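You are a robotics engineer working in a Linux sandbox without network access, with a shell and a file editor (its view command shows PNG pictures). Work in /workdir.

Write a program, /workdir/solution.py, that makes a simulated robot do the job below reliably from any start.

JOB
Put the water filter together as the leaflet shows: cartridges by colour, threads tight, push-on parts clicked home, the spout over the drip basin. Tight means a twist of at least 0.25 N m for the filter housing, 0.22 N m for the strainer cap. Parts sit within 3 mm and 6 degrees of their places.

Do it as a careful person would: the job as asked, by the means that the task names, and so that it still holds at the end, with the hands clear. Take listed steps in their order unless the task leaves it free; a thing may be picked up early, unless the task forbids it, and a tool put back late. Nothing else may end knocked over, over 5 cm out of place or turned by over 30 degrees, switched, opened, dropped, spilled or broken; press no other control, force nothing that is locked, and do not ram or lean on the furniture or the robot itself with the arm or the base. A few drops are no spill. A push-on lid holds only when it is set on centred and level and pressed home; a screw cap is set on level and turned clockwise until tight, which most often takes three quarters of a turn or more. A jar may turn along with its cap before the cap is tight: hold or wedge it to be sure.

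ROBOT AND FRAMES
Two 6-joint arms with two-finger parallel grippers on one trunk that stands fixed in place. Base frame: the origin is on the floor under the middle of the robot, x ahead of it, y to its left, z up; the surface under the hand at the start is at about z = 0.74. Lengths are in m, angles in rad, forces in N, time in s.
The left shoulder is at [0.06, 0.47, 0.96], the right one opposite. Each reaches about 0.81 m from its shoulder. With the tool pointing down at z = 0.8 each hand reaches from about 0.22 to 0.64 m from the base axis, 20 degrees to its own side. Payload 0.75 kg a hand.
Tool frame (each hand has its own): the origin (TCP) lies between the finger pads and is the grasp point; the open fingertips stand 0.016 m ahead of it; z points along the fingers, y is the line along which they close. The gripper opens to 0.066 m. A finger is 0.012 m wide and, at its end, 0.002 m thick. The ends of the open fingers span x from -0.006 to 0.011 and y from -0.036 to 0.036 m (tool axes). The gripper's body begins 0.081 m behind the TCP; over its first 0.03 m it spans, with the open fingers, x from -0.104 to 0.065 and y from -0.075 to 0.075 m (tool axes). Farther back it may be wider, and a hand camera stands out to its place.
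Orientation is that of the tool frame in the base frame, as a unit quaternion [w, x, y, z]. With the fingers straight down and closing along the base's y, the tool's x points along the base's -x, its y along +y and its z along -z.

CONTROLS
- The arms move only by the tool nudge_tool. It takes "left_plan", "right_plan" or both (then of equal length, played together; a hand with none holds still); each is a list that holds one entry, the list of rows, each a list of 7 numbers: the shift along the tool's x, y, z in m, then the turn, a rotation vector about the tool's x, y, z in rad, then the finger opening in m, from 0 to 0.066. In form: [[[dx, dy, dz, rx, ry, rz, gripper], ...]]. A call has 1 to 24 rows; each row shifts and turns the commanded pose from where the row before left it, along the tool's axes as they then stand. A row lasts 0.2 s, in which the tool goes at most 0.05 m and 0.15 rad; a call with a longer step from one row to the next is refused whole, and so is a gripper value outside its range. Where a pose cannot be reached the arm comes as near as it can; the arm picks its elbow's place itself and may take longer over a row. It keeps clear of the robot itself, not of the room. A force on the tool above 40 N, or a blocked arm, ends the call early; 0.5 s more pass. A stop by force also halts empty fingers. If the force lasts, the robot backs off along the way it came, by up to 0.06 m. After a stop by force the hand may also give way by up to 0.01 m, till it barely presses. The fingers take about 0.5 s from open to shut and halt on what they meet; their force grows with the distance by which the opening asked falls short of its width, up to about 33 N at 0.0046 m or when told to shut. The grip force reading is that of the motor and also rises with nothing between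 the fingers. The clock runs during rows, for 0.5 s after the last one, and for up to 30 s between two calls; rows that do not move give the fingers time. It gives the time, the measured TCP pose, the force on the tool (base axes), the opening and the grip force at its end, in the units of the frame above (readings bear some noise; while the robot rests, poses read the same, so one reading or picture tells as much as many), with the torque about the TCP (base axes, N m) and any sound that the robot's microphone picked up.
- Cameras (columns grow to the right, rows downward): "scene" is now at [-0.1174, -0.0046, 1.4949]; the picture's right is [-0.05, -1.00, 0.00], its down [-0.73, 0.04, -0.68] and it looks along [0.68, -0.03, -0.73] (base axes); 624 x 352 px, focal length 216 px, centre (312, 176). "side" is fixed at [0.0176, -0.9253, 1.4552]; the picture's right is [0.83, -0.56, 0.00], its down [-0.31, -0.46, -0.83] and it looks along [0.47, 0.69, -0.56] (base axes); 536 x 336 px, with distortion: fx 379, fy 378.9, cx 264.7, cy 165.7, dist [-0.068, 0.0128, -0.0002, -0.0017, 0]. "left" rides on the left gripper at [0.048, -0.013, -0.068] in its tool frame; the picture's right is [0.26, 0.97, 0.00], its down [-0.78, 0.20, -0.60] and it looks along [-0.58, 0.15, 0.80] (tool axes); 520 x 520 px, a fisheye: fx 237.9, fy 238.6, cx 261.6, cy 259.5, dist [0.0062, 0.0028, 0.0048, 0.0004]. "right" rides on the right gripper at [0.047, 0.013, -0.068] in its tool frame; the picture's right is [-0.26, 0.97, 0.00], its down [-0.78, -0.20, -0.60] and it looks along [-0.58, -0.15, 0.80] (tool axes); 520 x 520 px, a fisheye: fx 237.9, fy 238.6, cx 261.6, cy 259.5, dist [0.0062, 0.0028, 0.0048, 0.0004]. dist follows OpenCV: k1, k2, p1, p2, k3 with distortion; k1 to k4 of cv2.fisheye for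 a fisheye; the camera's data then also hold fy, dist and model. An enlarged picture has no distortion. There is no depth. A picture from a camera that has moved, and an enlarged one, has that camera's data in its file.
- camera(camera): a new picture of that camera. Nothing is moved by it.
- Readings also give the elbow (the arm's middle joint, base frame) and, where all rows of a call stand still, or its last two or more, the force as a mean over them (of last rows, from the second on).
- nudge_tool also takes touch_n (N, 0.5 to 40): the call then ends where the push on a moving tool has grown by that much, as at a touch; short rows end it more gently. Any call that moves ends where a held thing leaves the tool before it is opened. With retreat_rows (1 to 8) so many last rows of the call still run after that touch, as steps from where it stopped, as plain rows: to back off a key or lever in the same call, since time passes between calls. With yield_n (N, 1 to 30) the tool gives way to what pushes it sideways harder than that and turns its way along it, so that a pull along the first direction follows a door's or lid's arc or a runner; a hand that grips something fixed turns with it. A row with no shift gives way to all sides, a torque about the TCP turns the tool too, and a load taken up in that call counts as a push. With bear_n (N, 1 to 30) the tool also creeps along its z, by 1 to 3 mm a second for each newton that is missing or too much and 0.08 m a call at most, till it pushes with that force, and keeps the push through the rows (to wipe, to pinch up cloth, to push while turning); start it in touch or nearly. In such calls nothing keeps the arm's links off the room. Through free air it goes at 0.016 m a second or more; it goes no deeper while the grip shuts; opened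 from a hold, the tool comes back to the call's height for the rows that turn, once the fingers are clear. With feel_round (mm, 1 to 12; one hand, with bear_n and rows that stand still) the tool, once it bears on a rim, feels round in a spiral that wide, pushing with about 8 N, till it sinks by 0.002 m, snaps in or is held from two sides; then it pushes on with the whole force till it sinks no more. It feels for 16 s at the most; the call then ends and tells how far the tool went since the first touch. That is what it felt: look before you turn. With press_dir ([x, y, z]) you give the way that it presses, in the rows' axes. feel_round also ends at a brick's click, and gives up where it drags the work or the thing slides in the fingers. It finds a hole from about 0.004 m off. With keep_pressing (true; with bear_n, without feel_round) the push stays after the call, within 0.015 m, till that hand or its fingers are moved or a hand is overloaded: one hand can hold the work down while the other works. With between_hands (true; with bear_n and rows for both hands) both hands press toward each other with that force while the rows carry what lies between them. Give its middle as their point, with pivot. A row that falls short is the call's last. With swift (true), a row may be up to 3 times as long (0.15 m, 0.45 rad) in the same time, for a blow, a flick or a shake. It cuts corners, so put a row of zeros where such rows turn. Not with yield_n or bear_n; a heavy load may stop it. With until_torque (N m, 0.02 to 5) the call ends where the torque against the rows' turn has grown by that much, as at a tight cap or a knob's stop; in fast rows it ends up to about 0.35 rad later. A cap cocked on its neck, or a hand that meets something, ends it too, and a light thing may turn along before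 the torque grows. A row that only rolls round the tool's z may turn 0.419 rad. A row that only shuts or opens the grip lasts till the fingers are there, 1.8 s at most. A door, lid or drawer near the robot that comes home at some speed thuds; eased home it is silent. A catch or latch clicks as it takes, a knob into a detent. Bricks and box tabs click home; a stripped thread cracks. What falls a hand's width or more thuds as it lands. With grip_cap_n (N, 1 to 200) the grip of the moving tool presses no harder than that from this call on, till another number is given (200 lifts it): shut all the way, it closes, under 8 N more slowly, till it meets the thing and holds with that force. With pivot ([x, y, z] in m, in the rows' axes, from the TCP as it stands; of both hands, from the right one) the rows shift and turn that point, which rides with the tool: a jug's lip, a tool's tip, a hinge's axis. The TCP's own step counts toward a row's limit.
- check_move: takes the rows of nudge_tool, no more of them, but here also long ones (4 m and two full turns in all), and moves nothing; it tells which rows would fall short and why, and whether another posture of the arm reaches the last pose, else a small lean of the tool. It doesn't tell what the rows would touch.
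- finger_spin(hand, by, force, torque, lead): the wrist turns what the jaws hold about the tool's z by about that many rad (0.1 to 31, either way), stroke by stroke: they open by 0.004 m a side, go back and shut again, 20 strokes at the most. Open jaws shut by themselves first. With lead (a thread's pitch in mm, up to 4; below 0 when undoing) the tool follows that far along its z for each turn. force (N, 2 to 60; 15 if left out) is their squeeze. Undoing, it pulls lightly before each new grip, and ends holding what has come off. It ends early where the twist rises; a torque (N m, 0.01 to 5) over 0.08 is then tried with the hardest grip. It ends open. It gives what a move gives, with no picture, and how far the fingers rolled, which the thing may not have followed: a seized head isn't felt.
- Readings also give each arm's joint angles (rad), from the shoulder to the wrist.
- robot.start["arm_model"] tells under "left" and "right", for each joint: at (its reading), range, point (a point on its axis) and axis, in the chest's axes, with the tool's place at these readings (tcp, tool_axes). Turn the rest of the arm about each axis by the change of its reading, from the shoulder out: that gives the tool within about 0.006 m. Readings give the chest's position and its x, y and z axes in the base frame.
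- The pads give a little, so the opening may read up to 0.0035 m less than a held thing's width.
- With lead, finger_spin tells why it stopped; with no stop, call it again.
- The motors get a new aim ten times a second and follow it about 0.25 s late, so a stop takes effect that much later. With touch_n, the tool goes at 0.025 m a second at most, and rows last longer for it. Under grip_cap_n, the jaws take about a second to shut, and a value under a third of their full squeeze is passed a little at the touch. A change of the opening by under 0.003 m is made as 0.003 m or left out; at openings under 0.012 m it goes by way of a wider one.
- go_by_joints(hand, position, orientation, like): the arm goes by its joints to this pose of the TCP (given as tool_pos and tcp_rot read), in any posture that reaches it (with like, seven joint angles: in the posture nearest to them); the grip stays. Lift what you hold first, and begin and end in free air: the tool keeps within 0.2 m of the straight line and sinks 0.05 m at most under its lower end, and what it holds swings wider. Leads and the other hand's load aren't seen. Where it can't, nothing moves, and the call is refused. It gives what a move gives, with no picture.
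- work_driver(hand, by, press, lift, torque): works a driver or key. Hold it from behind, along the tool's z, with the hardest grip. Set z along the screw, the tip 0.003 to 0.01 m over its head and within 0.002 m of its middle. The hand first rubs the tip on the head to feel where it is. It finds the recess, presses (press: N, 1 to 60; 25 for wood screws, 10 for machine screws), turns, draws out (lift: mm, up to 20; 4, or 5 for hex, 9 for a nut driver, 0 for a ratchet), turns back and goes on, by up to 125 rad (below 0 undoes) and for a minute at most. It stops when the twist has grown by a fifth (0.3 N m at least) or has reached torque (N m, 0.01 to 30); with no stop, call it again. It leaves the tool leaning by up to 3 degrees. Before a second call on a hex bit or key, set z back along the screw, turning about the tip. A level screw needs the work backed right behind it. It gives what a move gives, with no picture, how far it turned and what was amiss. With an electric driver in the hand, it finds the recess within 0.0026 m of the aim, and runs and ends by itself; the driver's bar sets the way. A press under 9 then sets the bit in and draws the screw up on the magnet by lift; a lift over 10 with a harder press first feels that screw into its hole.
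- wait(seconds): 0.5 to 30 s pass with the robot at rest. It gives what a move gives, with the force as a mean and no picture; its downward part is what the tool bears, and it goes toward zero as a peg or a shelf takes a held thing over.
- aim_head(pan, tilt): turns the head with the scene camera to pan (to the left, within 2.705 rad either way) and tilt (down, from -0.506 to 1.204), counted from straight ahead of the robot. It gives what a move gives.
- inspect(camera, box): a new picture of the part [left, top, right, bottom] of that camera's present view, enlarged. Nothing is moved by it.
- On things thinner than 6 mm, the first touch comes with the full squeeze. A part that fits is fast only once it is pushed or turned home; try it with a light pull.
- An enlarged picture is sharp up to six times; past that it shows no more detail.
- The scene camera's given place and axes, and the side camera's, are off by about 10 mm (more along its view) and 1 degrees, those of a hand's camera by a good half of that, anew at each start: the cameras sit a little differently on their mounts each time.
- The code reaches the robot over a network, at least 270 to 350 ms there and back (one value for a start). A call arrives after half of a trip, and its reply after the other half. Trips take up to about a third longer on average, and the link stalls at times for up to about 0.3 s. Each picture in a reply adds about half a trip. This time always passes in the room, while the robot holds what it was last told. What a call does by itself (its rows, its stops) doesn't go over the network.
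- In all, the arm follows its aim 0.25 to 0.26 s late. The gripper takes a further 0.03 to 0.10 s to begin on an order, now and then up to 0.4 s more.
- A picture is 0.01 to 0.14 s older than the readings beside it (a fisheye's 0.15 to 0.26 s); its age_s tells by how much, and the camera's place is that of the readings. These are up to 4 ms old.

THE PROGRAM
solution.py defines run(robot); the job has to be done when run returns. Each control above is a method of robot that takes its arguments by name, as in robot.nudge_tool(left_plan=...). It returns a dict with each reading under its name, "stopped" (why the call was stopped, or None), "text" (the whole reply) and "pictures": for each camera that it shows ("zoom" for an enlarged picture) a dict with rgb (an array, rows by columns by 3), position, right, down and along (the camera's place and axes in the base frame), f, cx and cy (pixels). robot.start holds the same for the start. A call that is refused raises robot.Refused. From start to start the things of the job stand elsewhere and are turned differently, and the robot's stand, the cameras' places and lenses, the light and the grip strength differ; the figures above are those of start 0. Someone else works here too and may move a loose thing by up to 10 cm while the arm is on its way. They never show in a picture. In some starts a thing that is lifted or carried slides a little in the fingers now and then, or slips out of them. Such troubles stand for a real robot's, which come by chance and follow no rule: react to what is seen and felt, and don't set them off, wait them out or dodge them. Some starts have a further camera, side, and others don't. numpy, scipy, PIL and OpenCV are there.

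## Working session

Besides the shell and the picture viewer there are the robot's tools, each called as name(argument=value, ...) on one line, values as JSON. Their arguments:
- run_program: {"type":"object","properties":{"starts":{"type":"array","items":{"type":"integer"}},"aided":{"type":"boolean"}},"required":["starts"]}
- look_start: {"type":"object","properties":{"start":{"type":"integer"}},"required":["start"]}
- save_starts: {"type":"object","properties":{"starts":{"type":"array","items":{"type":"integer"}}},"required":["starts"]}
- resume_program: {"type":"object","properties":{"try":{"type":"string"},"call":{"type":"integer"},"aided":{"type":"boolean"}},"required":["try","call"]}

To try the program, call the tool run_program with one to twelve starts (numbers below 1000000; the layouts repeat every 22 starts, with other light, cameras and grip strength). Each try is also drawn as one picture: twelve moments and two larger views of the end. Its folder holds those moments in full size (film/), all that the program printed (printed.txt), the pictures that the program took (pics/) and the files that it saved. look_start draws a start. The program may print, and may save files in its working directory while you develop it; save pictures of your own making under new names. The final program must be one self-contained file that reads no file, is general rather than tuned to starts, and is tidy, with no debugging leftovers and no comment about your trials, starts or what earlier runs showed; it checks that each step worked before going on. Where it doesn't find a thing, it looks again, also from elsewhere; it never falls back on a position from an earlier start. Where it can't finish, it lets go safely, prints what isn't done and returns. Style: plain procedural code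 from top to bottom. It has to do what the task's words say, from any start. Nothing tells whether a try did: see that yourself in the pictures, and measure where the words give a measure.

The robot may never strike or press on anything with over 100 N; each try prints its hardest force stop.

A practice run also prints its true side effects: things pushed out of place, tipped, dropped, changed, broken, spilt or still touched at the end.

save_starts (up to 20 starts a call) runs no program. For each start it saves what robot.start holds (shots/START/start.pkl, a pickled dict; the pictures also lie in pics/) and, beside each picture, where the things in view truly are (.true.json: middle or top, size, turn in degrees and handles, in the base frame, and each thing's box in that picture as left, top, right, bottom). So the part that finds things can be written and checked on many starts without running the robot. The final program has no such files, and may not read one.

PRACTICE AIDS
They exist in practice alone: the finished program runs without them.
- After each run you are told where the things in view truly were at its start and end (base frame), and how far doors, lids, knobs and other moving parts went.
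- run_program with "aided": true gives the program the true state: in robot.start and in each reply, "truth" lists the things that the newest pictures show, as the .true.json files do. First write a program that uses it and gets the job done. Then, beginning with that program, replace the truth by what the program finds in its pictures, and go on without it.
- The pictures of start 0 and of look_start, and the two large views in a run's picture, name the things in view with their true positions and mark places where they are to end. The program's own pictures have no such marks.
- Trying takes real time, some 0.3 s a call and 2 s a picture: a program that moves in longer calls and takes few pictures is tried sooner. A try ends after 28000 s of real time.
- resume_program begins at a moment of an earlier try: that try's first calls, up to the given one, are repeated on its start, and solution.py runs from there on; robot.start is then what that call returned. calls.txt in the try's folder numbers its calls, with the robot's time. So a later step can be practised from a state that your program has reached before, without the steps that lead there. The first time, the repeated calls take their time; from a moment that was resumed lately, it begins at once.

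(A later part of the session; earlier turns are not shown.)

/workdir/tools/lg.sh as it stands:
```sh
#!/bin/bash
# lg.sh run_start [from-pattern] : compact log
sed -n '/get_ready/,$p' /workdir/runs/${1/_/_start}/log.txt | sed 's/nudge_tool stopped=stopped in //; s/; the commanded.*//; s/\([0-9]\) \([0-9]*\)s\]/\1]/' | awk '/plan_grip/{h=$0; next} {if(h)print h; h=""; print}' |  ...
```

```bash
cd /workdir && cat tools/strokes.py; cat exp/trace.py; cat src/c_things.py
```

```text
exec(open('/workdir/tools/dev.py').read())
# strokes.py RUN from to name: each stroke: tool at start and end relative to the true part
C=pickle.load(open(folder(sys.argv[1])+'/calls.pkl','rb'))
for i,c in enumerate(C):
    if int(sys.argv[2])<=c['n']<=int(sys.argv[3]) and 'until_torque' in c['kw']:
        h='left' if 'left_plan' in c['kw'] else 'right'; r=c['reply']; b=C[i-1]['reply']; p=np.array(r[h+'_tool_pos'])
        t=[]
        for q in (b,r):
            ts=[t for t in q.get('truth') or [] if sys.argv[4] in t['name']]
            t.append(min(ts,key=lambda t:np.linalg.norm(t['centre']-p+[0,0,.06])) if ts else None)
        f=lambda v,k=1e3:' '.join('%4.0f'%x for x in np.ravel(v)*k)
        print(c['n'],'tcp',f(b[h+'_tool_pos']),'>',f(p),'gap %.1f>%.1f'%(b[h+'_finger_gap']*1e3,r[h+'_finger_gap']*1e3),'F',f(r[h+'_ft_force'],1),'|',*['%s t%d y%d'%(f(x['centre']),x['tilt'],x['yaw']) if x else '-' for x in t],'STOP' if r['stopped'] else '')
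# ---- development only: tracing of the steps
LOWERLOG = open('lowerlog.txt', 'w', buffering=1)
def tru(kind, T):
    robot = DEV['robot']
    if not robot.truth or T is None: return ''
    c = [t for t in robot.truth if NAMES.get(t['name']) == kind]
    if not c: return 'true?'
    t = min(c, key=lambda t: np.linalg.norm(np.array(t['centre']) - T[:3, 3]))
    return 'true %d %d %d t%d y%d' % (*np.round(np.array(t['centre']) * 1e3), t['tilt'], t['yaw'])
def fm(v, k=1e3, f='%.1f'): return '(' + ' '.join(f % x for x in np.ravel(v) * k) + ')'
def at_(T): return 'None' if T is None else fm(T[:3, 3], f='%.0f') + ('' if T[2, 2] > 0.995 else 't%d' % (np.arccos(T[2, 2]) / DEG))
def traced(name, before=None):
    def deco(after):
        f = globals()[name]
        def g(*a, **kw):
            b = before(*a, **kw) if before else None
            t0 = time.process_time(); r = f(*a, **kw); DEV['dt'] = time.process_time() - t0; DEV['b'] = b
            try: line = after(r, *a, **kw)
            except Exception: line = traceback.format_exc()
            if line is not None: say('[%d %ds] %s %s' % (DEV['robot'].n, DEV['robot'].clock, name, line))
            return r
        globals()[name] = g
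    return deco
def ori(hand, T): return '%d/%d' % (np.arccos(-T[2, 2]) / DEG, wrap(heading(T[:3, 2]) - heading(T[:3, 3] - shoulder(hand))) / DEG)
@traced('find_base')
def _(r, robot): return '%s %s %.1f' % (r, at_(ROOM.get('base')), heading(ROOM['base'][:3, 0]) / DEG if r else 0)
@traced('learn_arm')
def _(r, robot, h):
    arm = ARMS[h]; DEV['fits'] = h == 'right'
    return '%s %s n%d rms %s off %s stand %s' % (h, r, len(arm['sightings']), fm(learn_faults(h).std(0), 1) if r else '', fm(arm['faults'][:6], 1 / DEG), fm(arm['faults'][12:15]))
@traced('survey', lambda robot: [p['T'] for p in ROOM['parts']])
def _(r, robot): return '%.0fs ' % DEV['dt'] + ' '.join('%s%s' % (p['kind'], at_(p['T'])) for p, T in zip(ROOM['parts'], DEV['b']) if p['T'] is None or (T is not None and p['T'] is not T) or (T is None and DEV.get('fits')))
@traced('find_again')
def _(r, robot, part): return '%s %s' % (part['kind'], at_(part['T']))
@traced('plan_grip')
def _(r, part): return part['kind'] + ' ' + at_(part['T']) + (' NONE' if r is None else ' %s w%d %s via %s c%.1f' % (r[0], r[2] * 1e3, ori(r[0], r[1]), None if r[3] is None else at_(r[3]), r[4])) + (' %.0fs' % DEV['dt'] if DEV['dt'] > 5 else '')
@traced('shift_part', lambda robot, part, *a: part['T'])
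def _(r, robot, part, *a): return '%s %s %s -> %s' % (r, part['kind'], at_(DEV['b']), at_(part['T']))
@traced('plan_drawing')
def _(r, part, solids): DEV['drawing'] = 'NONE' if r is None else '%s %s w%d %s' % (r[0], ori(r[0], r[1]), r[2] * 1e3, fm(r[3][:2], f='%.0f'))
@traced('draw', lambda robot, part: (part['T'], tru(part['kind'], part['T'])))
def _(r, robot, part): return '%s %s %s %s -> %s %s' % (part['kind'], DEV['drawing'], at_(DEV['b'][0]), DEV['b'][1], at_(part['T']), tru(part['kind'], DEV['b'][0]))
@traced('locate', lambda robot, hand, part: part['T'])
def _(r, robot, hand, part): return None if r and np.linalg.norm((part['T'] - DEV['b'])[:3, 3]) < 0.008 else '%s %s -> %s' % (r, at_(DEV['b']), at_(part['T']))
@traced('take')
def _(r, robot, hand, part, at, width): return '%s gap %.1f %s' % (r, ARMS[hand]['gap'] * 1e3, tru(part['kind'], at)) if not r or abs(ARMS[hand]['gap'] - width + 0.002) > 0.003 else None
@traced('still_held', lambda robot, hand: ARMS[hand]['holds'])
def _(r, robot, hand): return 'LOST' if DEV['b'] is not None and not r else None
@traced('slide')
def _(r, robot, hand, *goals, **kw): return None if r else 'HELD BACK %s' % fm((tool(hand) - goals[-1])[:3, 3])
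@traced('see_grip', lambda hand, views: ARMS[hand]['grip'])
def _(r, hand, views):
    d = difference(ARMS[hand]['grip'], DEV['b'])
    if np.linalg.norm(d[:3]) > 0.0025 or np.linalg.norm(d[3:]) > 3 * DEG: return '%s%s' % (fm(d[:3]), fm(d[3:], 1 / DEG))
@traced('see_base', lambda hand, views: ROOM['base'])
def _(r, hand, views):
    if r is DEV['b']: return 'HIDDEN'
    d = difference(r, DEV['b'])
    if np.linalg.norm(d[:3]) > 0.005 or abs(d[5]) > 1.5 * DEG: return '%s %s' % (fm(d[:3]), fm(d[3:], 1 / DEG))
@traced('line_up', lambda robot, *a: robot.n)
def _(r, robot, hand, seat, *a):
    DEV['lined'] = '%s c%d' % (ori(hand, tool(hand)), robot.n - DEV['b'])
    if r is not None:
        part = ARMS[hand]['holds']; nominal = r @ inv(seat) @ part['seat']
        DEV['hover'] = (part, true_at(part['kind'], r), level_axes(hand, r), (nominal - held_pose(hand))[:3, 3])
    return 'NONE' if r is None else None
def true_at(kind, T):
    c = [np.array(t['centre']) for t in DEV['robot'].truth or [] if NAMES.get(t['name']) == kind]
    return min(c, key=lambda p: np.linalg.norm(p - T[:3, 3])) if c else None
_still_to_go = still_to_go
def still_to_go(hand, T):
    r = _still_to_go(hand, T); DEV.setdefault('togo', []).append(r); return r
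@traced('lower', lambda robot, hand, T: (DEV.update(togo=[]), ARMS[hand]['holds'])[1])
def _(r, robot, hand, T):
    part, g = DEV['b'], DEV['togo']
    print(robot.n, part['kind'], hand, DEV['lined'], '%.1f' % (r * 1e3), *[fm(x) for x in g], file=LOWERLOG)
    return '%s %.1f of %.0f %s %s' % (DEV['lined'], r * 1e3, part['sink'] * 1e3, ''.join(fm(x) for x in g[:2] + g[2:][-1:]), tru(part['kind'], T) if r > 0.003 else '')
@traced('seated')
def _(r, robot, hand, part, *a):
    hover, now = DEV.pop('hover', [None]), true_at(part['kind'], seat_of(part))
    bias = ' bias %s' % fm(np.vstack([hover[2], UP]) @ (now - hover[1] - hover[3])) if r and hover[0] is part and now is not None and hover[1] is not None else ''
    return '%s %s %s%s' % (r, None if part['T'] is None else fm((part['T'] - seat_of(part))[:3, 3]) + ' t%.1f turn %.0f' % (np.arccos(min(part['T'][2, 2], 1)) / DEG, turn_left(part) / DEG), tru(part['kind'], seat_of(part)), bias)
@traced('widest_swing')
def _(r, part, angle): return 'NONE' if r is None else '%s w%d n%d %s..%s' % (r[0], r[1] * 1e3, len(r[2]) - 1, ori(r[0], ROOM['base'] @ r[2][0]), ori(r[0], ROOM['base'] @ r[2][-1]))
@traced('pressing_pose')
def _(r, part): return 'NONE' if r is None else r[0] + ' ' + ori(r[0], ROOM['base'] @ r[1])
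@traced('push')
def _(r, robot, hand, point, force):
    c = CALLS[-2]['reply']; return '%d F %s moved %s' % (force, fm(c[hand + '_ft_force'], 1, '%.0f'), fm(np.array(c[hand + '_tool_pos']) - CALLS[-3]['reply'].get(hand + '_tool_pos', 0)))
@traced('stroke')
def _(r, robot, hand, *a):
    c = [c for c in CALLS[-3:] if 'until_torque' in c['kw']][-1]['reply']
    DEV.setdefault('strokes', []).append('%d%s:%d' % (r[0] / DEG, '!' * r[1], 100 * c[hand + '_torque'][2]))
@traced('screwed_down')
def _(r, robot, hand, part): return '%.1f after %s base %s %.1f %s' % (r * 1e3, ' '.join(DEV.pop('strokes', [])), fm((ROOM['base'] - ROOM['home'])[:2, 3]), heading((inv(ROOM['home']) @ ROOM['base'])[:3, 0]) / DEG, tru(part['kind'], seat_of(part)))
@traced('screw_tight')
def _(r, robot, part): return None if r else 'FAILED ' + ' '.join(DEV.pop('strokes', []))
@traced('press_home')
def _(r, robot, part): return '%s %s' % (r, tru(part['kind'], seat_of(part)))
@traced('put_down', lambda robot, hand, place=None: ARMS[hand]['holds'])
def _(r, robot, hand, place=None): return at_(DEV['b']['T'])
@traced('mount_part')
def _(r, robot, part): checkpoint(robot); return '%s %s =====' % (part['kind'], r)
@traced('get_ready')
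def _(r, robot): checkpoint(robot); return '%s =====' % r
_run = run
def run(robot):
    robot = DEV['robot'] = Logged(robot)
    try: _run(robot)
    except Exception: say(traceback.format_exc()); print('CRASH', traceback.format_exc()[-600:])
    finally: FITFILE.close(); say('end [%d] %ds cpu %d' % (robot.n, robot.clock, time.process_time())); dump()
PATIENCE = 3800
# ---------------------------------------------------------------- the things of the job

COLOURS = dict(unknown=(np.nan,) * 3, chrome=(np.nan,) * 3, table=(76, 52, 34), wood=(128, 92, 50), white=(168, 164, 159),
               grey=(74, 74, 76), black=(27, 26, 24), orange=(162, 78, 23), blue=(31, 67, 127), red=(125, 27, 22),
               gauze=(45, 32, 24), clear=(76, 86, 90), carbon=(39, 38, 38), slotted=(82, 82, 84), finger=(26, 25, 25),
               steel=(112, 112, 116), sunk=(60, 60, 62))
MIRRORS = ("chrome", "gauze")

TABLE_TOP = 0.74
PLATE_TOP = 0.774
TABLE = [box(0.4, 0.85, 0.70, TABLE_TOP - 0.002, "table", (0.6, 0))]
TRUNK = [box(0.1, 0.7, 0.5, 0.89, "unknown", (0.08, 0))]

# The base's own frame lies on its plate under the middle neck, x away from the robot and y to the left.
NECKS = [(0, 0.085), (0, 0), (0, -0.085)]
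INLET, WELL, STEM, OUTLET, FRAME = (-0.086, 0.105), (-0.086, 0.025), (-0.086, -0.085), (0.0179, -0.18), (-0.0695, -0.18)
BASE = [box(0.0781, 0.1766, TABLE_TOP - PLATE_TOP, 0, "white", (-0.0353, -0.0463)),
        cyl(0.0046, 0, 0.0156, "grey", INLET), cyl(0.0124, 0, 0.0216, "grey", WELL, 0.0088),
        cyl(0.004, 0, 0.013, "chrome", STEM), cyl(0.004, 0.013, 0.014, "steel", STEM, top=0.003),
        cyl(0.0068, 0, 0.0188, "chrome", OUTLET), cyl(0.0068, 0.0188, 0.02, "steel", OUTLET, top=0.0056),
        box(0.0331, 0.0331, 0, 0.004, "grey", FRAME, 0.03)]
for neck, colour in zip(NECKS, ("orange", "black", "blue")):
    BASE += [cyl(0.0358, 0, 0.0002, colour, neck, 0.0305), cyl(0.0232, 0, 0.014, "grey", neck), cyl(0.0059, 0.014, 0.0338, colour, neck)]
BASE = [dict(solid, shaded=True) for solid in BASE]

PORT = pose([0, 0, 0.009], rot_y(np.pi / 2))
SHAPES = dict(
    ring=[cyl(0.029, -0.002, 0.002, "black", hole=0.0243)],
    housing=[cyl(0.029, -0.065, -0.051, "white", hole=0.0241), cyl(0.0278, -0.051, 0.04, "clear", hole=0.0241),
             *capped(0.0285, 0.04, 0.045, 0.002, "white"), *capped(0.0188, 0.045, 0.065, 0.0013, "white")],
    gauze=[*capped(0.008, 0.006, 0.0165, 0.0008, "red"), cyl(0.0079, -0.0165, 0.006, "gauze")],
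    cap=capped(0.0176, -0.0142, 0.0142, 0.0018, "grey"),
    knob=capped(0.0161, -0.0112, 0.0114, 0.003, "blue"),
    elbow=[cyl(0.011, -0.018, 0, "white", hole=0.005), *capped(0.0095, 0, 0.018, 0.002, "white"),
           cyl(0.008, 0, 0.0176, "white", frame=PORT), cyl(0.0064, 0.0176, 0.0206, "blue", frame=PORT)],
    basin=[box(0.029, 0.029, -0.01, 0.01, "grey", hole=0.0261), box(0.028, 0.028, -0.01, 0.001, "grey", hole=0.022),
           box(0.028, 0.028, -0.01, -0.007, "sunk")],
    grid=[box(0.025, 0.025, -0.0105, -0.0075, "slotted"), *capped(0.006, -0.0075, 0.0105, 0.0015, "chrome")]
    + [box(0.001, 0.009, -0.0075, -0.0074, "black", (x, 0), frame=pose(R=rot_z(k * np.pi / 2))) for k in range(4) for x in (0.012, 0.017, 0.022)])
BEND = np.linspace(0, np.pi / 2, 4)
NECK_LINE = np.array([(0, 0, z) for z in (0.0316, 0.054, 0.076, 0.098)]
                     + [(0.035 - 0.035 * np.cos(a), 0, 0.121 + 0.035 * np.sin(a)) for a in BEND]
                     + [(0.0635 + 0.022 * np.sin(a), 0, 0.134 + 0.022 * np.cos(a)) for a in BEND] + [(0.0855, 0, 0.1137)])
SHAPES["spout"] = [cyl(0.0126, 0, 0.0291, "chrome", hole=0.006), cyl(0.0126, 0.0291, 0.0316, "steel", top=0.0101)]
for start, end in zip(NECK_LINE, NECK_LINE[1:]):
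    SHAPES["spout"].append(cyl(0.0049, 0, np.linalg.norm(end - start), "chrome", frame=pose(start, rot_y(heading((end - start)[[2, 0]])))))
for name, ends, middle in (("sediment", "orange", "white"), ("carbon", "black", "carbon"), ("membrane", "blue", "white")):
    SHAPES[name] = [cyl(0.018, -0.044, -0.022, ends), cyl(0.0176, -0.022, 0.0286, middle), *capped(0.018, 0.0286, 0.044, 0.0018, ends)]

# The leaflet, the stands that the rings and the spout come on, and where those parts rest on their stands.
FIXTURES = ("leaflet", "board", "block")
SHAPES["leaflet"] = [box(0.003, 0.213, 0, 0.305, "white", frame=pose(R=rot_y(0.55)))]
SHAPES["board"] = [box(0.0416, 0.117, 0, 0.005, "wood")] + [box(0.035, 0.006, 0.005, 0.017, "wood", (0, y)) for y in (-0.078, 0, 0.078)]
SHAPES["block"] = [box(0.069, 0.036, 0, 0.0146, "wood")]
RIB_ENDS = [box(0.004, 0.007, 0.005, 0.03, "wood", (x, y)) for x in (-0.032, 0.032) for y in (-0.078, 0, 0.078)]
STAND = dict(ring="board", spout="block")
ON_STAND = dict(ring=[pose([0, y, 0.019]) for y in (0.078, 0, -0.078)],
                spout=[pose(R=rot_z(yaw)) @ pose([-0.0333, 0, 0.0152], rot_y(0.046)) for yaw in (0, np.pi)])

# The leaflet's order: each part with its place on the base, the height and the turn with which it comes to rest there,
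# and how far it sinks from where it first meets its seat.
ORDER = ([("ring", neck, 0.002, 0, 0.015) for neck in NECKS]
         + [(kind, neck, 0.059, 0, 0.0195) for kind, neck in zip(("sediment", "carbon", "membrane"), NECKS)]
         + [("housing", NECKS[k], 0.078, 0, 0.002) for k in (1, 0, 2)]
         + [("gauze", WELL, 0.0165, 0, 0.0217), ("cap", WELL, 0.029, 0, 0.007), ("knob", STEM, 0.012, 0, 0.013),
            ("elbow", INLET, 0.019, 90, 0.015), ("basin", FRAME, 0.01, 0, 0.004), ("grid", FRAME, 0.0215, 0, 0.009),
            ("spout", OUTLET, 0.001, 180, 0.019)])
CLICKED = ("knob", "elbow", "spout")

# The threads: their pitch, how far the part sinks till it is tight, and the twist to turn it to, well over the least that counts.
THREADS = dict(housing=(0.0033, 0.009, 0.36), cap=(0.002, 0.006, 0.32))

# Rings and housings pass over a peg or a cartridge on their way down, so they are brought in higher than the rest.
HEADROOM = dict(ring=0.045, housing=0.102)

# ---------------------------------------------------------------- the hand

FINGER_X, FINGER_END, WIDE_OPEN = 0.0033, 0.016, 0.066
DOWNWARD = np.diag([-1.0, 1.0, -1.0])
MOVING, MOUNTING, TURNING = range(3)


def fingertips(gap):
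    return [box(0.0096, 0.0002, 0, 0.028, "finger", flare=(0.318, 0),
                frame=pose([FINGER_X, side * gap / 2, FINGER_END], rot_x(np.pi + side * 0.08))) for side in (1, -1)]


def fingers(gap):
    """What the fingers hide from the hand's camera."""
    return fingertips(gap) + [box(0.022, 0.0105, 0.018, 0.09, "unknown", flare=(0.32, 0.24),
                                  frame=pose([FINGER_X, side * gap / 2, FINGER_END], rot_x(np.pi + side * 0.27)))
                              for side in (1, -1)]


def hand_balls(gap):
    """Balls (x, y, z, radius) that stand for the hand in the tool's frame: the fingers first, then the rest."""
    finger = [(0.0145, 0.004, 0.0015), (0.009, 0.005, 0.0025), (0.002, 0.006, 0.0037), (-0.007, 0.007, 0.0052),
              (-0.018, 0.009, 0.007), (-0.031, 0.011, 0.01), (-0.046, 0.012, 0.014), (-0.064, 0.012, 0.015)]
    balls = [(FINGER_X + a * x, b * (gap / 2 + r), z, r) for z, x, r in finger for a in (-1, 1) for b in (-1, 1)]
    balls += [(x, y, -0.09, 0.016) for x in (-0.01, 0.01) for y in (-0.062, -0.03, 0, 0.03, 0.062)]
    balls += [(0.053, y, -0.081, 0.013) for y in (-0.013, 0.013)] + [(-0.08, y, -0.117, 0.026) for y in (-0.01, 0.01)]
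    balls += [(-0.045, 0, -0.11, 0.025), (0, 0, -0.125, 0.04), (0, 0, -0.165, 0.036), (0, 0, -0.2, 0.04)]
    return np.array(balls)


def grip_lines(kind):
    """Where a part can be gripped: middle, closing direction, width, how far along the fingers, and what that grip is good for."""
    x, y, z = np.eye(3)
    if kind == "ring":
        return [(0 * z, y, 0.058, 0.0135, MOUNTING)]
    if kind == "housing":
        return ([(0.0565 * z, y, 0.038, 0.008, MOUNTING), (0.0595 * z, y, 0.038, 0.011, TURNING)]
                + [(h * z, y, 0.055, 0.003, MOVING) for h in (0.022, 0, -0.035)])
    if kind == "gauze":
        return [(0.011 * z, y, 0.016, 0.0115, MOUNTING)]
    if kind == "cap":
        return [(0.004 * z, y, 0.035, 0.007, MOUNTING), (0.004 * z, y, 0.035, 0.007, TURNING)]
    if kind == "knob":
        return [(0.003 * z, y, 0.032, 0.009, MOUNTING)]
    if kind == "basin":
        return [(0.003 * z, y, 0.058, 0.011, MOUNTING)]
    if kind == "grid":
        return [(0.004 * z, rot_z(a * DEG) @ y, 0.012, 0.011, MOUNTING) for a in range(0, 90, 15)]
    if kind == "elbow":
        return [(0.008 * z, y, 0.019, 0.011, MOUNTING), (0.009 * z + 0.0055 * x, x, 0.030, 0.011, MOVING), (0 * z, z, 0.035, 0.011, MOVING),
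                (0.009 * z + 0.0055 * x, x, 0.030, 0.009, TURNING)] + [(0.009 * z, rot_z(a * DEG) @ y, 0.019, 0.009, TURNING) for a in (-20, 0, 20)]
    if kind == "spout":
        return ([(h * z, rot_z(a * DEG) @ y, w, 0.005, MOUNTING) for h, w in ((0.019, 0.025), (0.048, 0.01)) for a in range(0, 180, 10)]
                + [(0.05 * x + 0.155 * z, rot_x(a * DEG) @ y, 0.01, 0.004, TURNING) for a in range(-30, 31, 15)])
    return [(0.031 * z, y, 0.036, 0.003, MOUNTING), (0.01 * z, y, 0.035, 0.003, MOUNTING), (-0.025 * z, y, 0.036, 0.006, MOVING)]


def spins(kind):
    """The turns about its own axis that leave a part looking the same."""
    return np.arange(0, 360, dict(basin=90, grid=90, elbow=360, spout=360, board=180, block=180).get(kind, 10)) * DEG


@functools.cache
def surface_points(kind):
    """Points spread over a part's surface."""
    points = outline(SHAPES[kind], np.array([1.0, 0.3, 0.2]))[0]
    return points[np.unique(np.rint(points / 0.011), axis=0, return_index=True)[1]]


def on_table(kind, R):
    """The pose of a part that rests on the table, turned by R, over the origin."""
    return pose((TABLE_TOP - apply(pose(R=R), outline(SHAPES[kind], UP)[0])[:, 2].min()) * UP, R)


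@functools.cache
def ways_to_rest(kind, lying):
    """The poses in which a thing can stand or lie on the table."""
    if kind == "leaflet":
        return [on_table(kind, rot_z(yaw * DEG)) for yaw in range(-30, 31, 5) if not lying]
    if not lying:
        tilts = [] if kind == "spout" else [np.eye(3)]
    elif kind in ("elbow", "spout"):
        tilts = [rot_x(side * (96 if kind == "elbow" else 93) * DEG) for side in (1, -1)]
    else:
        tilts = [] if kind in ("ring", "basin", "grid", *FIXTURES) else [rot_y(90 * DEG)]
    yaws = np.arange(0, 360 if lying else 360 // len(spins(kind)), dict(spout=7.5, board=6, block=10).get(kind, 15)) * DEG
    return [on_table(kind, rot_z(yaw) @ R) for R in tilts for yaw in yaws]
```

```bash
cd /workdir && for r in 025_111 025_112 025_116 026_137 026_140 026_141 026_144 026_147; do echo == $r; tools/lg.sh $r 330 | grep -E "screwed_down|screw_tight|widest" | cut -c1-330 | head -9; done
```

```text
== 025_111
[324] widest_swing right w38 n11 45/44..44/-44
[407] screwed_down 7.5 after 88:14 87:10 88:12 87:13 88:12 88:15 88:14 88:16 87:9 88:14 88:14 88:8 20!:-47 3!:-59 base (0.6 -0.4) -0.2 true 560 -20 843 t0 y123
[435] widest_swing left w38 n15 45/60..44/-60
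[500] screwed_down 7.9 after 120:11 120:8 120:13 120:8 120:12 120:7 120:13 120:5 120:49 2!:-28 1!:-56 base (4.5 0.9) -1.5 true 566 65 843 t0 y122
[548] widest_swing right w38 n15 37/61..37/-58
[615] screwed_down 7.3 after 120:13 119:13 119:11 119:10 119:12 119:13 120:11 119:13 119:32 5!:-21 8!:-15 base (4.9 0.3) -1.2 true 563 -105 843 t0 y-175
[659] widest_swing right w35 n11 37/24..37/-63
[742] screwed_down 5.7 after 88:18 87:11 87:13 87:12 87:12 87:16 87:14 87:8 87:11 88:9 88:11 88:12 30!:-19 4!:-28 base (6.8 -0.4) -1.1 true 479 7 797 t0 y-34
[911] widest_swing left w19 n1 14/-21..14/-28
== 025_112
[305] widest_swing right w38 n15 44/58..45/-62
[375] screwed_down 8.1 after 119:12 120:9 120:15 120:11 119:11 120:11 120:12 120:16 120:33 2!:-61 2!:-65 base (0.1 0.9) 0.0 true 560 -70 843 t0 y135
[403] widest_swing left w38 n12 44/49..44/-47
[476] screwed_down 8.1 after 96:17 96:9 95:13 95:16 95:12 95:7 95:11 95:11 95:9 95:14 95:9 31!:-56 11!:-57 base (2.8 -0.1) -1.1 true 564 14 843 t0 y164
[532] widest_swing right w38 n18 37/70..37/-74
[588] screwed_down 8.0 after 143:13 143:11 143:12 143:13 143:14 143:12 143:12 86!:-63 1!:-54 base (3.8 1.6) -0.7 true 563 -155 843 t0 y-108
[663] widest_swing right w35 n13 22/22..22/-81
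[731] screwed_down 5.4 after 103:13 103:14 103:17 103:17 102:11 102:17 102:13 102:16 102:14 101:17 71!:-28 14!:-16 base (8.9 0.3) -1.1 true 481 -42 797 t0 y97
[1150] widest_swing right w10 n13 7/77..7/-25
== 025_116
[316] widest_swing left w38 n11 45/47..45/-41
[394] screwed_down 8.8 after 87:10 87:7 87:11 88:16 88:14 88:16 88:13 88:16 88:14 88:12 88:20 88:15 13!:-47 8!:-56 base (2.6 2.5) -0.8 true 562 32 843 t0 y123
[419] widest_swing left w38 n15 37/63..37/-57
[480] screwed_down 8.0 after 121:15 120:11 120:5 120:12 120:7 120:5 120:8 120:9 119!:-69 4!:-96 base (4.1 4.0) -1.0 true 565 118 843 t0 y123
[505] widest_swing right w38 n13 44/49..45/-54
[577] screwed_down 7.5 after 104:14 103:10 104:14 103:12 104:12 104:10 104:16 103:13 103:12 103:9 43!:-7 12!:-60 base (5.2 3.1) -0.9 true 563 -52 843 t0 y-178
[631] widest_swing left w35 n12 22/80..22/-15
[707] screwed_down 5.6 after 95:3 95:7 95:6 95:6 95:6 95:8 96:5 96:9 96:6 96:11 95:6 30!:-21 1!:-27 base (5.1 4.0) -1.0 true 479 58 797 t0 y55
[1056] widest_swing right w10 n11 22/59..22/-34
== 026_137
[295] widest_swing left w38 n15 37/59..37/-60
[364] screwed_down 8.5 after 119:15 120:16 120:13 120:12 120:14 120:15 120:8 120:17 120:66 120:59 119:83 119:93 base (-0.3 3.4) 0.2 true 559 81 843 t0 y123
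[394] screwed_down 8.4 after 119:84 119:95 119:96 119:94 base (-0.6 4.2) 0.3 true 559 82 843 t0 y123
[394] screw_tight FAILED 
[457] widest_swing left w38 n18 7/73..7/-70
[517] screwed_down 8.3 after 143:56 143:56 143:59 142:52 142:74 142:104 142:56 142:93 142:96 142:99 base (-29.4 109.8) 5.2 true 529 187 843 t0 y123
[548] screwed_down 8.4 after 142:79 142:82 142:76 142:93 base (-29.8 110.3) 5.3 true 529 188 843 t0 y122
[548] screw_tight FAILED 
[569] widest_swing left w38 n18 7/72..7/-70
== 026_140
[332] widest_swing left w38 n12 45/51..45/-45
[418] screwed_down 8.8 after 96:11 96:15 95:8 96:11 95:15 96:14 95:13 96:16 95:15 94:21 95:16 94:65 95:56 93:66 94:68 base (1.1 2.2) -0.2 true 560 31 843 t0 y141
[454] screwed_down 8.8 after 94:71 94:62 94:68 94:66 94:65 base (1.5 2.5) -0.2 true 560 31 843 t0 y140
[454] screw_tight FAILED 
[503] widest_swing left w38 n18 15/74..14/-69
[532] screwed_down 8.6 after 110:-7 142:-1 11!:-43 base (-55.1 103.3) 14.8 true 508 127 861 t5 y153
[558] screwed_down 8.7 after 95:-9 75:-9 145:53 base (-43.7 107.5) 12.4 true 519 131 861 t5 y150
[592] screwed_down 8.6 after 108:-9 75:-4 68:-6 133:-3 base (-2.4 104.3) 2.3 true 559 128 859 t4 y139
[623] screwed_down 8.6 after 16!:-64 134:74 1!:-67 1!:-66 base (-2.8 104.8) 2.6 true 557 128 859 t4 y139
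== 026_141
[279] widest_swing left w38 n11 45/46..45/-42
[367] screwed_down 8.2 after 87:12 87:14 88:13 88:13 87:12 88:12 88:13 87:11 88:11 88:11 89:16 88:12 87:87 87:75 87:73 87:65 base (-0.1 1.8) -0.0 true 559 30 843 t0 y153
[407] screwed_down 8.1 after 87:63 87:76 87:71 87:73 87:67 87:67 base (-0.0 2.4) 0.0 true 559 31 843 t0 y152
[407] screw_tight FAILED 
== 026_144
[294] widest_swing left w38 n12 45/46..45/-49
[378] screwed_down 8.8 after 53!:-13 96:8 96:7 96:15 95:11 96:8 96:11 95:9 95:13 95:4 96:12 95:61 95:66 95:76 94:66 base (1.4 2.0) -0.2 true 560 31 843 t0 y122
[413] screwed_down 8.8 after 53!:-59 95:67 95:67 95:57 95:56 base (1.1 2.6) -0.1 true 560 32 843 t0 y122
[449] screwed_down 8.9 after 95:64 95:63 39!:-67 95:64 95:71 base (0.7 3.5) 0.1 true 559 33 843 t0 y121
[484] screwed_down 8.8 after 11!:-46 95:74 95:56 95:60 95:66 base (0.7 4.1) 0.2 true 559 33 843 t0 y121
[484] screw_tight FAILED 
== 026_147
[282] widest_swing left w38 n12 45/48..44/-48
[366] screwed_down 8.7 after 96:11 96:9 95:13 96:17 96:12 96:9 95:11 95:9 96:15 96:11 96:14 95:72 94:73 94:70 95:75 base (-0.1 2.9) -0.0 true 559 31 843 t0 y174
[400] screwed_down 9.0 after 95:73 94:60 94:77 95:65 95:60 base (-0.1 2.5) -0.0 true 559 31 843 t0 y174
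[400] screw_tight FAILED 
[446] widest_swing left w38 n18 7/70..7/-73
[508] screwed_down 8.3 after 142:62 144:15 142:73 145:-7 143:74 142:75 143:66 143:28 143:59 143:72 base (-71.8 97.9) 21.0 true 487 125 843 t0 y-171
[539] screwed_down 8.4 after 144:24 144:22 144:24 142:69 base (-73.5 101.0) 21.6 true 485 128 843 t0 y-171
[539] screw_tight FAILED 
[579] widest_swing Traceback (most recent call last):
```

```bash
cd /workdir && tools/lg.sh 025_113 330 | sed -n '/membrane True/,$p' | head -40
```

```text
[284] mount_part membrane True =====
[284] plan_grip housing (330 243 769)t89 left w38 44/124 via None c3.9
[307] lower 45/10 c3 1.2 of 2 (-2.5 2.9 17.3)(-4.1 0.5 5.7)(-1.5 -0.3 1.2) 
[312] seated True (-1.4 0.4 0.7) t0.3 turn 30 true 559 30 852 t0 y148 bias (0.8 1.0 1.3)
[312] widest_swing left w38 n13 45/51..44/-53
[383] screwed_down 8.5 after 103:4 104:12 104:0 104:7 104:9 104:16 104:9 104:7 104:8 104:6 37!:-37 1!:-69 base (1.1 0.4) -0.3 true 560 29 843 t0 y142
[383] mount_part housing True =====
[383] plan_grip housing (485 466 770)t89 left w38 44/106 via None c4.2
[404] lower 45/-25 c3 1.1 of 2 (-1.8 2.5 16.3)(-1.0 -1.0 9.1)(-0.9 -0.2 1.1) 
[409] seated True (-1.1 1.2 1.4) t0.3 turn 60 true 561 114 852 t0 y119 bias (0.7 -0.2 1.3)
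[409] widest_swing left w38 n16 30/62..30/-65
[486] screwed_down 6.8 after 126:11 127:19 127:21 127:18 127:16 127:18 127:16 127:16 127:15 127:9 127:18 127:15 127:24 base (0.2 0.6) -0.1 true 561 114 843 t0 y-103
[562] screwed_down 6.8 after 127:14 127:17 128:17 127:16 127:11 127:15 127:12 127:16 127:16 127:16 127:19 127:16 127:22 base (0.2 0.6) -0.1 true 561 115 843 t0 y35
[638] screwed_down 7.0 after 127:12 128:12 128:10 128:12 127:16 128:7 127:17 127:18 127:11 128:17 128:7 128:18 128:18 base (0.2 1.0) -0.0 true 561 114 843 t0 y166
[714] screwed_down 6.8 after 128:14 127:19 128:14 128:15 128:14 128:18 128:16 128:19 128:15 127:13 128:19 127:19 127:12 base (0.4 0.9) -0.1 true 561 115 843 t0 y-63
[714] screw_tight FAILED 
[714] mount_part housing False =====
end [716] 1580s cpu 141
```

```bash
cd /workdir && ls runs/025_start113 | head -30; cat runs/025_start113/printed.txt | head; python3 tools/strokes.py 025_113 404 562 housing | cut -c1-170
```

```text
calls.pkl
calls.txt
ck_114.pkl
ck_160.pkl
ck_195.pkl
ck_218.pkl
ck_241.pkl
ck_284.pkl
ck_383.pkl
ck_51.pkl
ck_714.pkl
film
film.png
fitlog.txt
fits.pkl
log.txt
lowerlog.txt
pics
printed.txt
solution.py
Not done: housing, housing, gauze, cap, knob, elbow, basin, grid, spout
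419 tcp  558  110  926 >  562  115  920 gap 36.6>36.6 F  -14    6   -1 |  560  115  855 t0 y120  564  118  854 t0 y-7 
424 tcp  555  108  927 >  561  113  921 gap 36.3>36.3 F  -14    6    1 |  560  114  843 t0 y-10  562  113  843 t1 y-138 
429 tcp  556  108  925 >  560  112  919 gap 36.3>36.3 F  -16    7    2 |  561  115  843 t0 y-138  561  113  844 t1 y95 
434 tcp  556  108  921 >  561  110  915 gap 36.6>36.6 F   -2    0    5 |  561  115  843 t0 y95  561  113  844 t2 y-33 
439 tcp  557  107  920 >  560  114  914 gap 36.6>36.6 F  -14    7    0 |  561  114  843 t0 y-33  561  114  843 t0 y-160 
444 tcp  556  108  920 >  561  114  914 gap 36.3>36.3 F  -14    6    1 |  561  115  843 t0 y-160  561  113  843 t1 y72 
449 tcp  557  108  919 >  560  112  913 gap 37.0>37.0 F  -14    6    1 |  561  115  843 t0 y72  561  113  843 t1 y-55 
454 tcp  556  110  918 >  561  112  913 gap 36.6>36.6 F  -14    6    1 |  561  116  843 t1 y-55  562  113  844 t2 y177 
459 tcp  556  108  919 >  560  112  914 gap 36.3>36.3 F  -13    5    0 |  561  115  843 t0 y177  561  113  844 t2 y49 
464 tcp  558  109  920 >  560  112  914 gap 36.6>36.6 F  -14    6   -0 |  561  115  843 t0 y49  561  114  843 t1 y-79 
469 tcp  554  107  919 >  561  114  914 gap 36.3>36.6 F  -14    7    1 |  561  115  843 t0 y-79  561  113  844 t1 y153 
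474 tcp  556  108  919 >  561  112  914 gap 36.3>36.3 F  -13    6   -0 |  561  115  843 t0 y153  561  113  844 t1 y25 
479 tcp  556  109  919 >  560  110  913 gap 36.6>36.6 F  -15    7    3 |  561  116  843 t0 y25  561  112  844 t2 y-103 
495 tcp  558  110  920 >  561  114  914 gap 36.6>36.6 F  -12    5    1 |  561  116  843 t1 y-103  562  115  843 t1 y129 
500 tcp  554  108  918 >  562  114  912 gap 36.3>36.3 F  -13    5    0 |  560  115  843 t1 y129  562  114  843 t1 y1 
505 tcp  555  108  918 >  560  112  913 gap 36.6>36.6 F  -14    6    1 |  561  115  843 t1 y2  561  112  844 t2 y-127 
510 tcp  556  108  919 >  560  112  914 gap 36.6>36.6 F  -14    5    0 |  561  115  843 t0 y-127  561  113  844 t2 y106 
515 tcp  557  106  918 >  560  113  912 gap 36.3>36.3 F  -13    6    0 |  561  114  843 t0 y106  561  113  844 t1 y-22 
520 tcp  557  109  919 >  560  113  914 gap 36.6>36.6 F  -13    7    0 |  561  115  843 t1 y-22  561  114  843 t1 y-150 
525 tcp  557  108  918 >  560  113  912 gap 36.6>36.6 F  -14    6    1 |  561  115  843 t0 y-151  561  114  843 t0 y82 
530 tcp  556  110  920 >  562  111  915 gap 36.3>36.3 F  -13    6    0 |  560  115  844 t1 y82  562  113  844 t2 y-46 
535 tcp  556  107  919 >  560  113  914 gap 36.6>36.6 F  -15    6    2 |  561  115  843 t0 y-46  561  113  844 t2 y-174 
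540 tcp  556  107  918 >  559  114  912 gap 37.0>37.0 F  -12    5    0 |  561  114  843 t0 y-174  560  113  843 t1 y59 
545 tcp  557  108  918 >  560  112  913 gap 36.6>36.6 F  -14    6    0 |  561  114  843 t0 y58  562  114  843 t1 y-69 
550 tcp  555  109  919 >  561  113  913 gap 36.6>36.6 F  -14    7    0 |  561  116  843 t1 y-69  562  113  844 t1 y163 
555 tcp  556  109  919 >  561  112  914 gap 37.0>37.0 F  -16    8    1 |  561  115  843 t1 y163  562  113  844 t1 y35 
```

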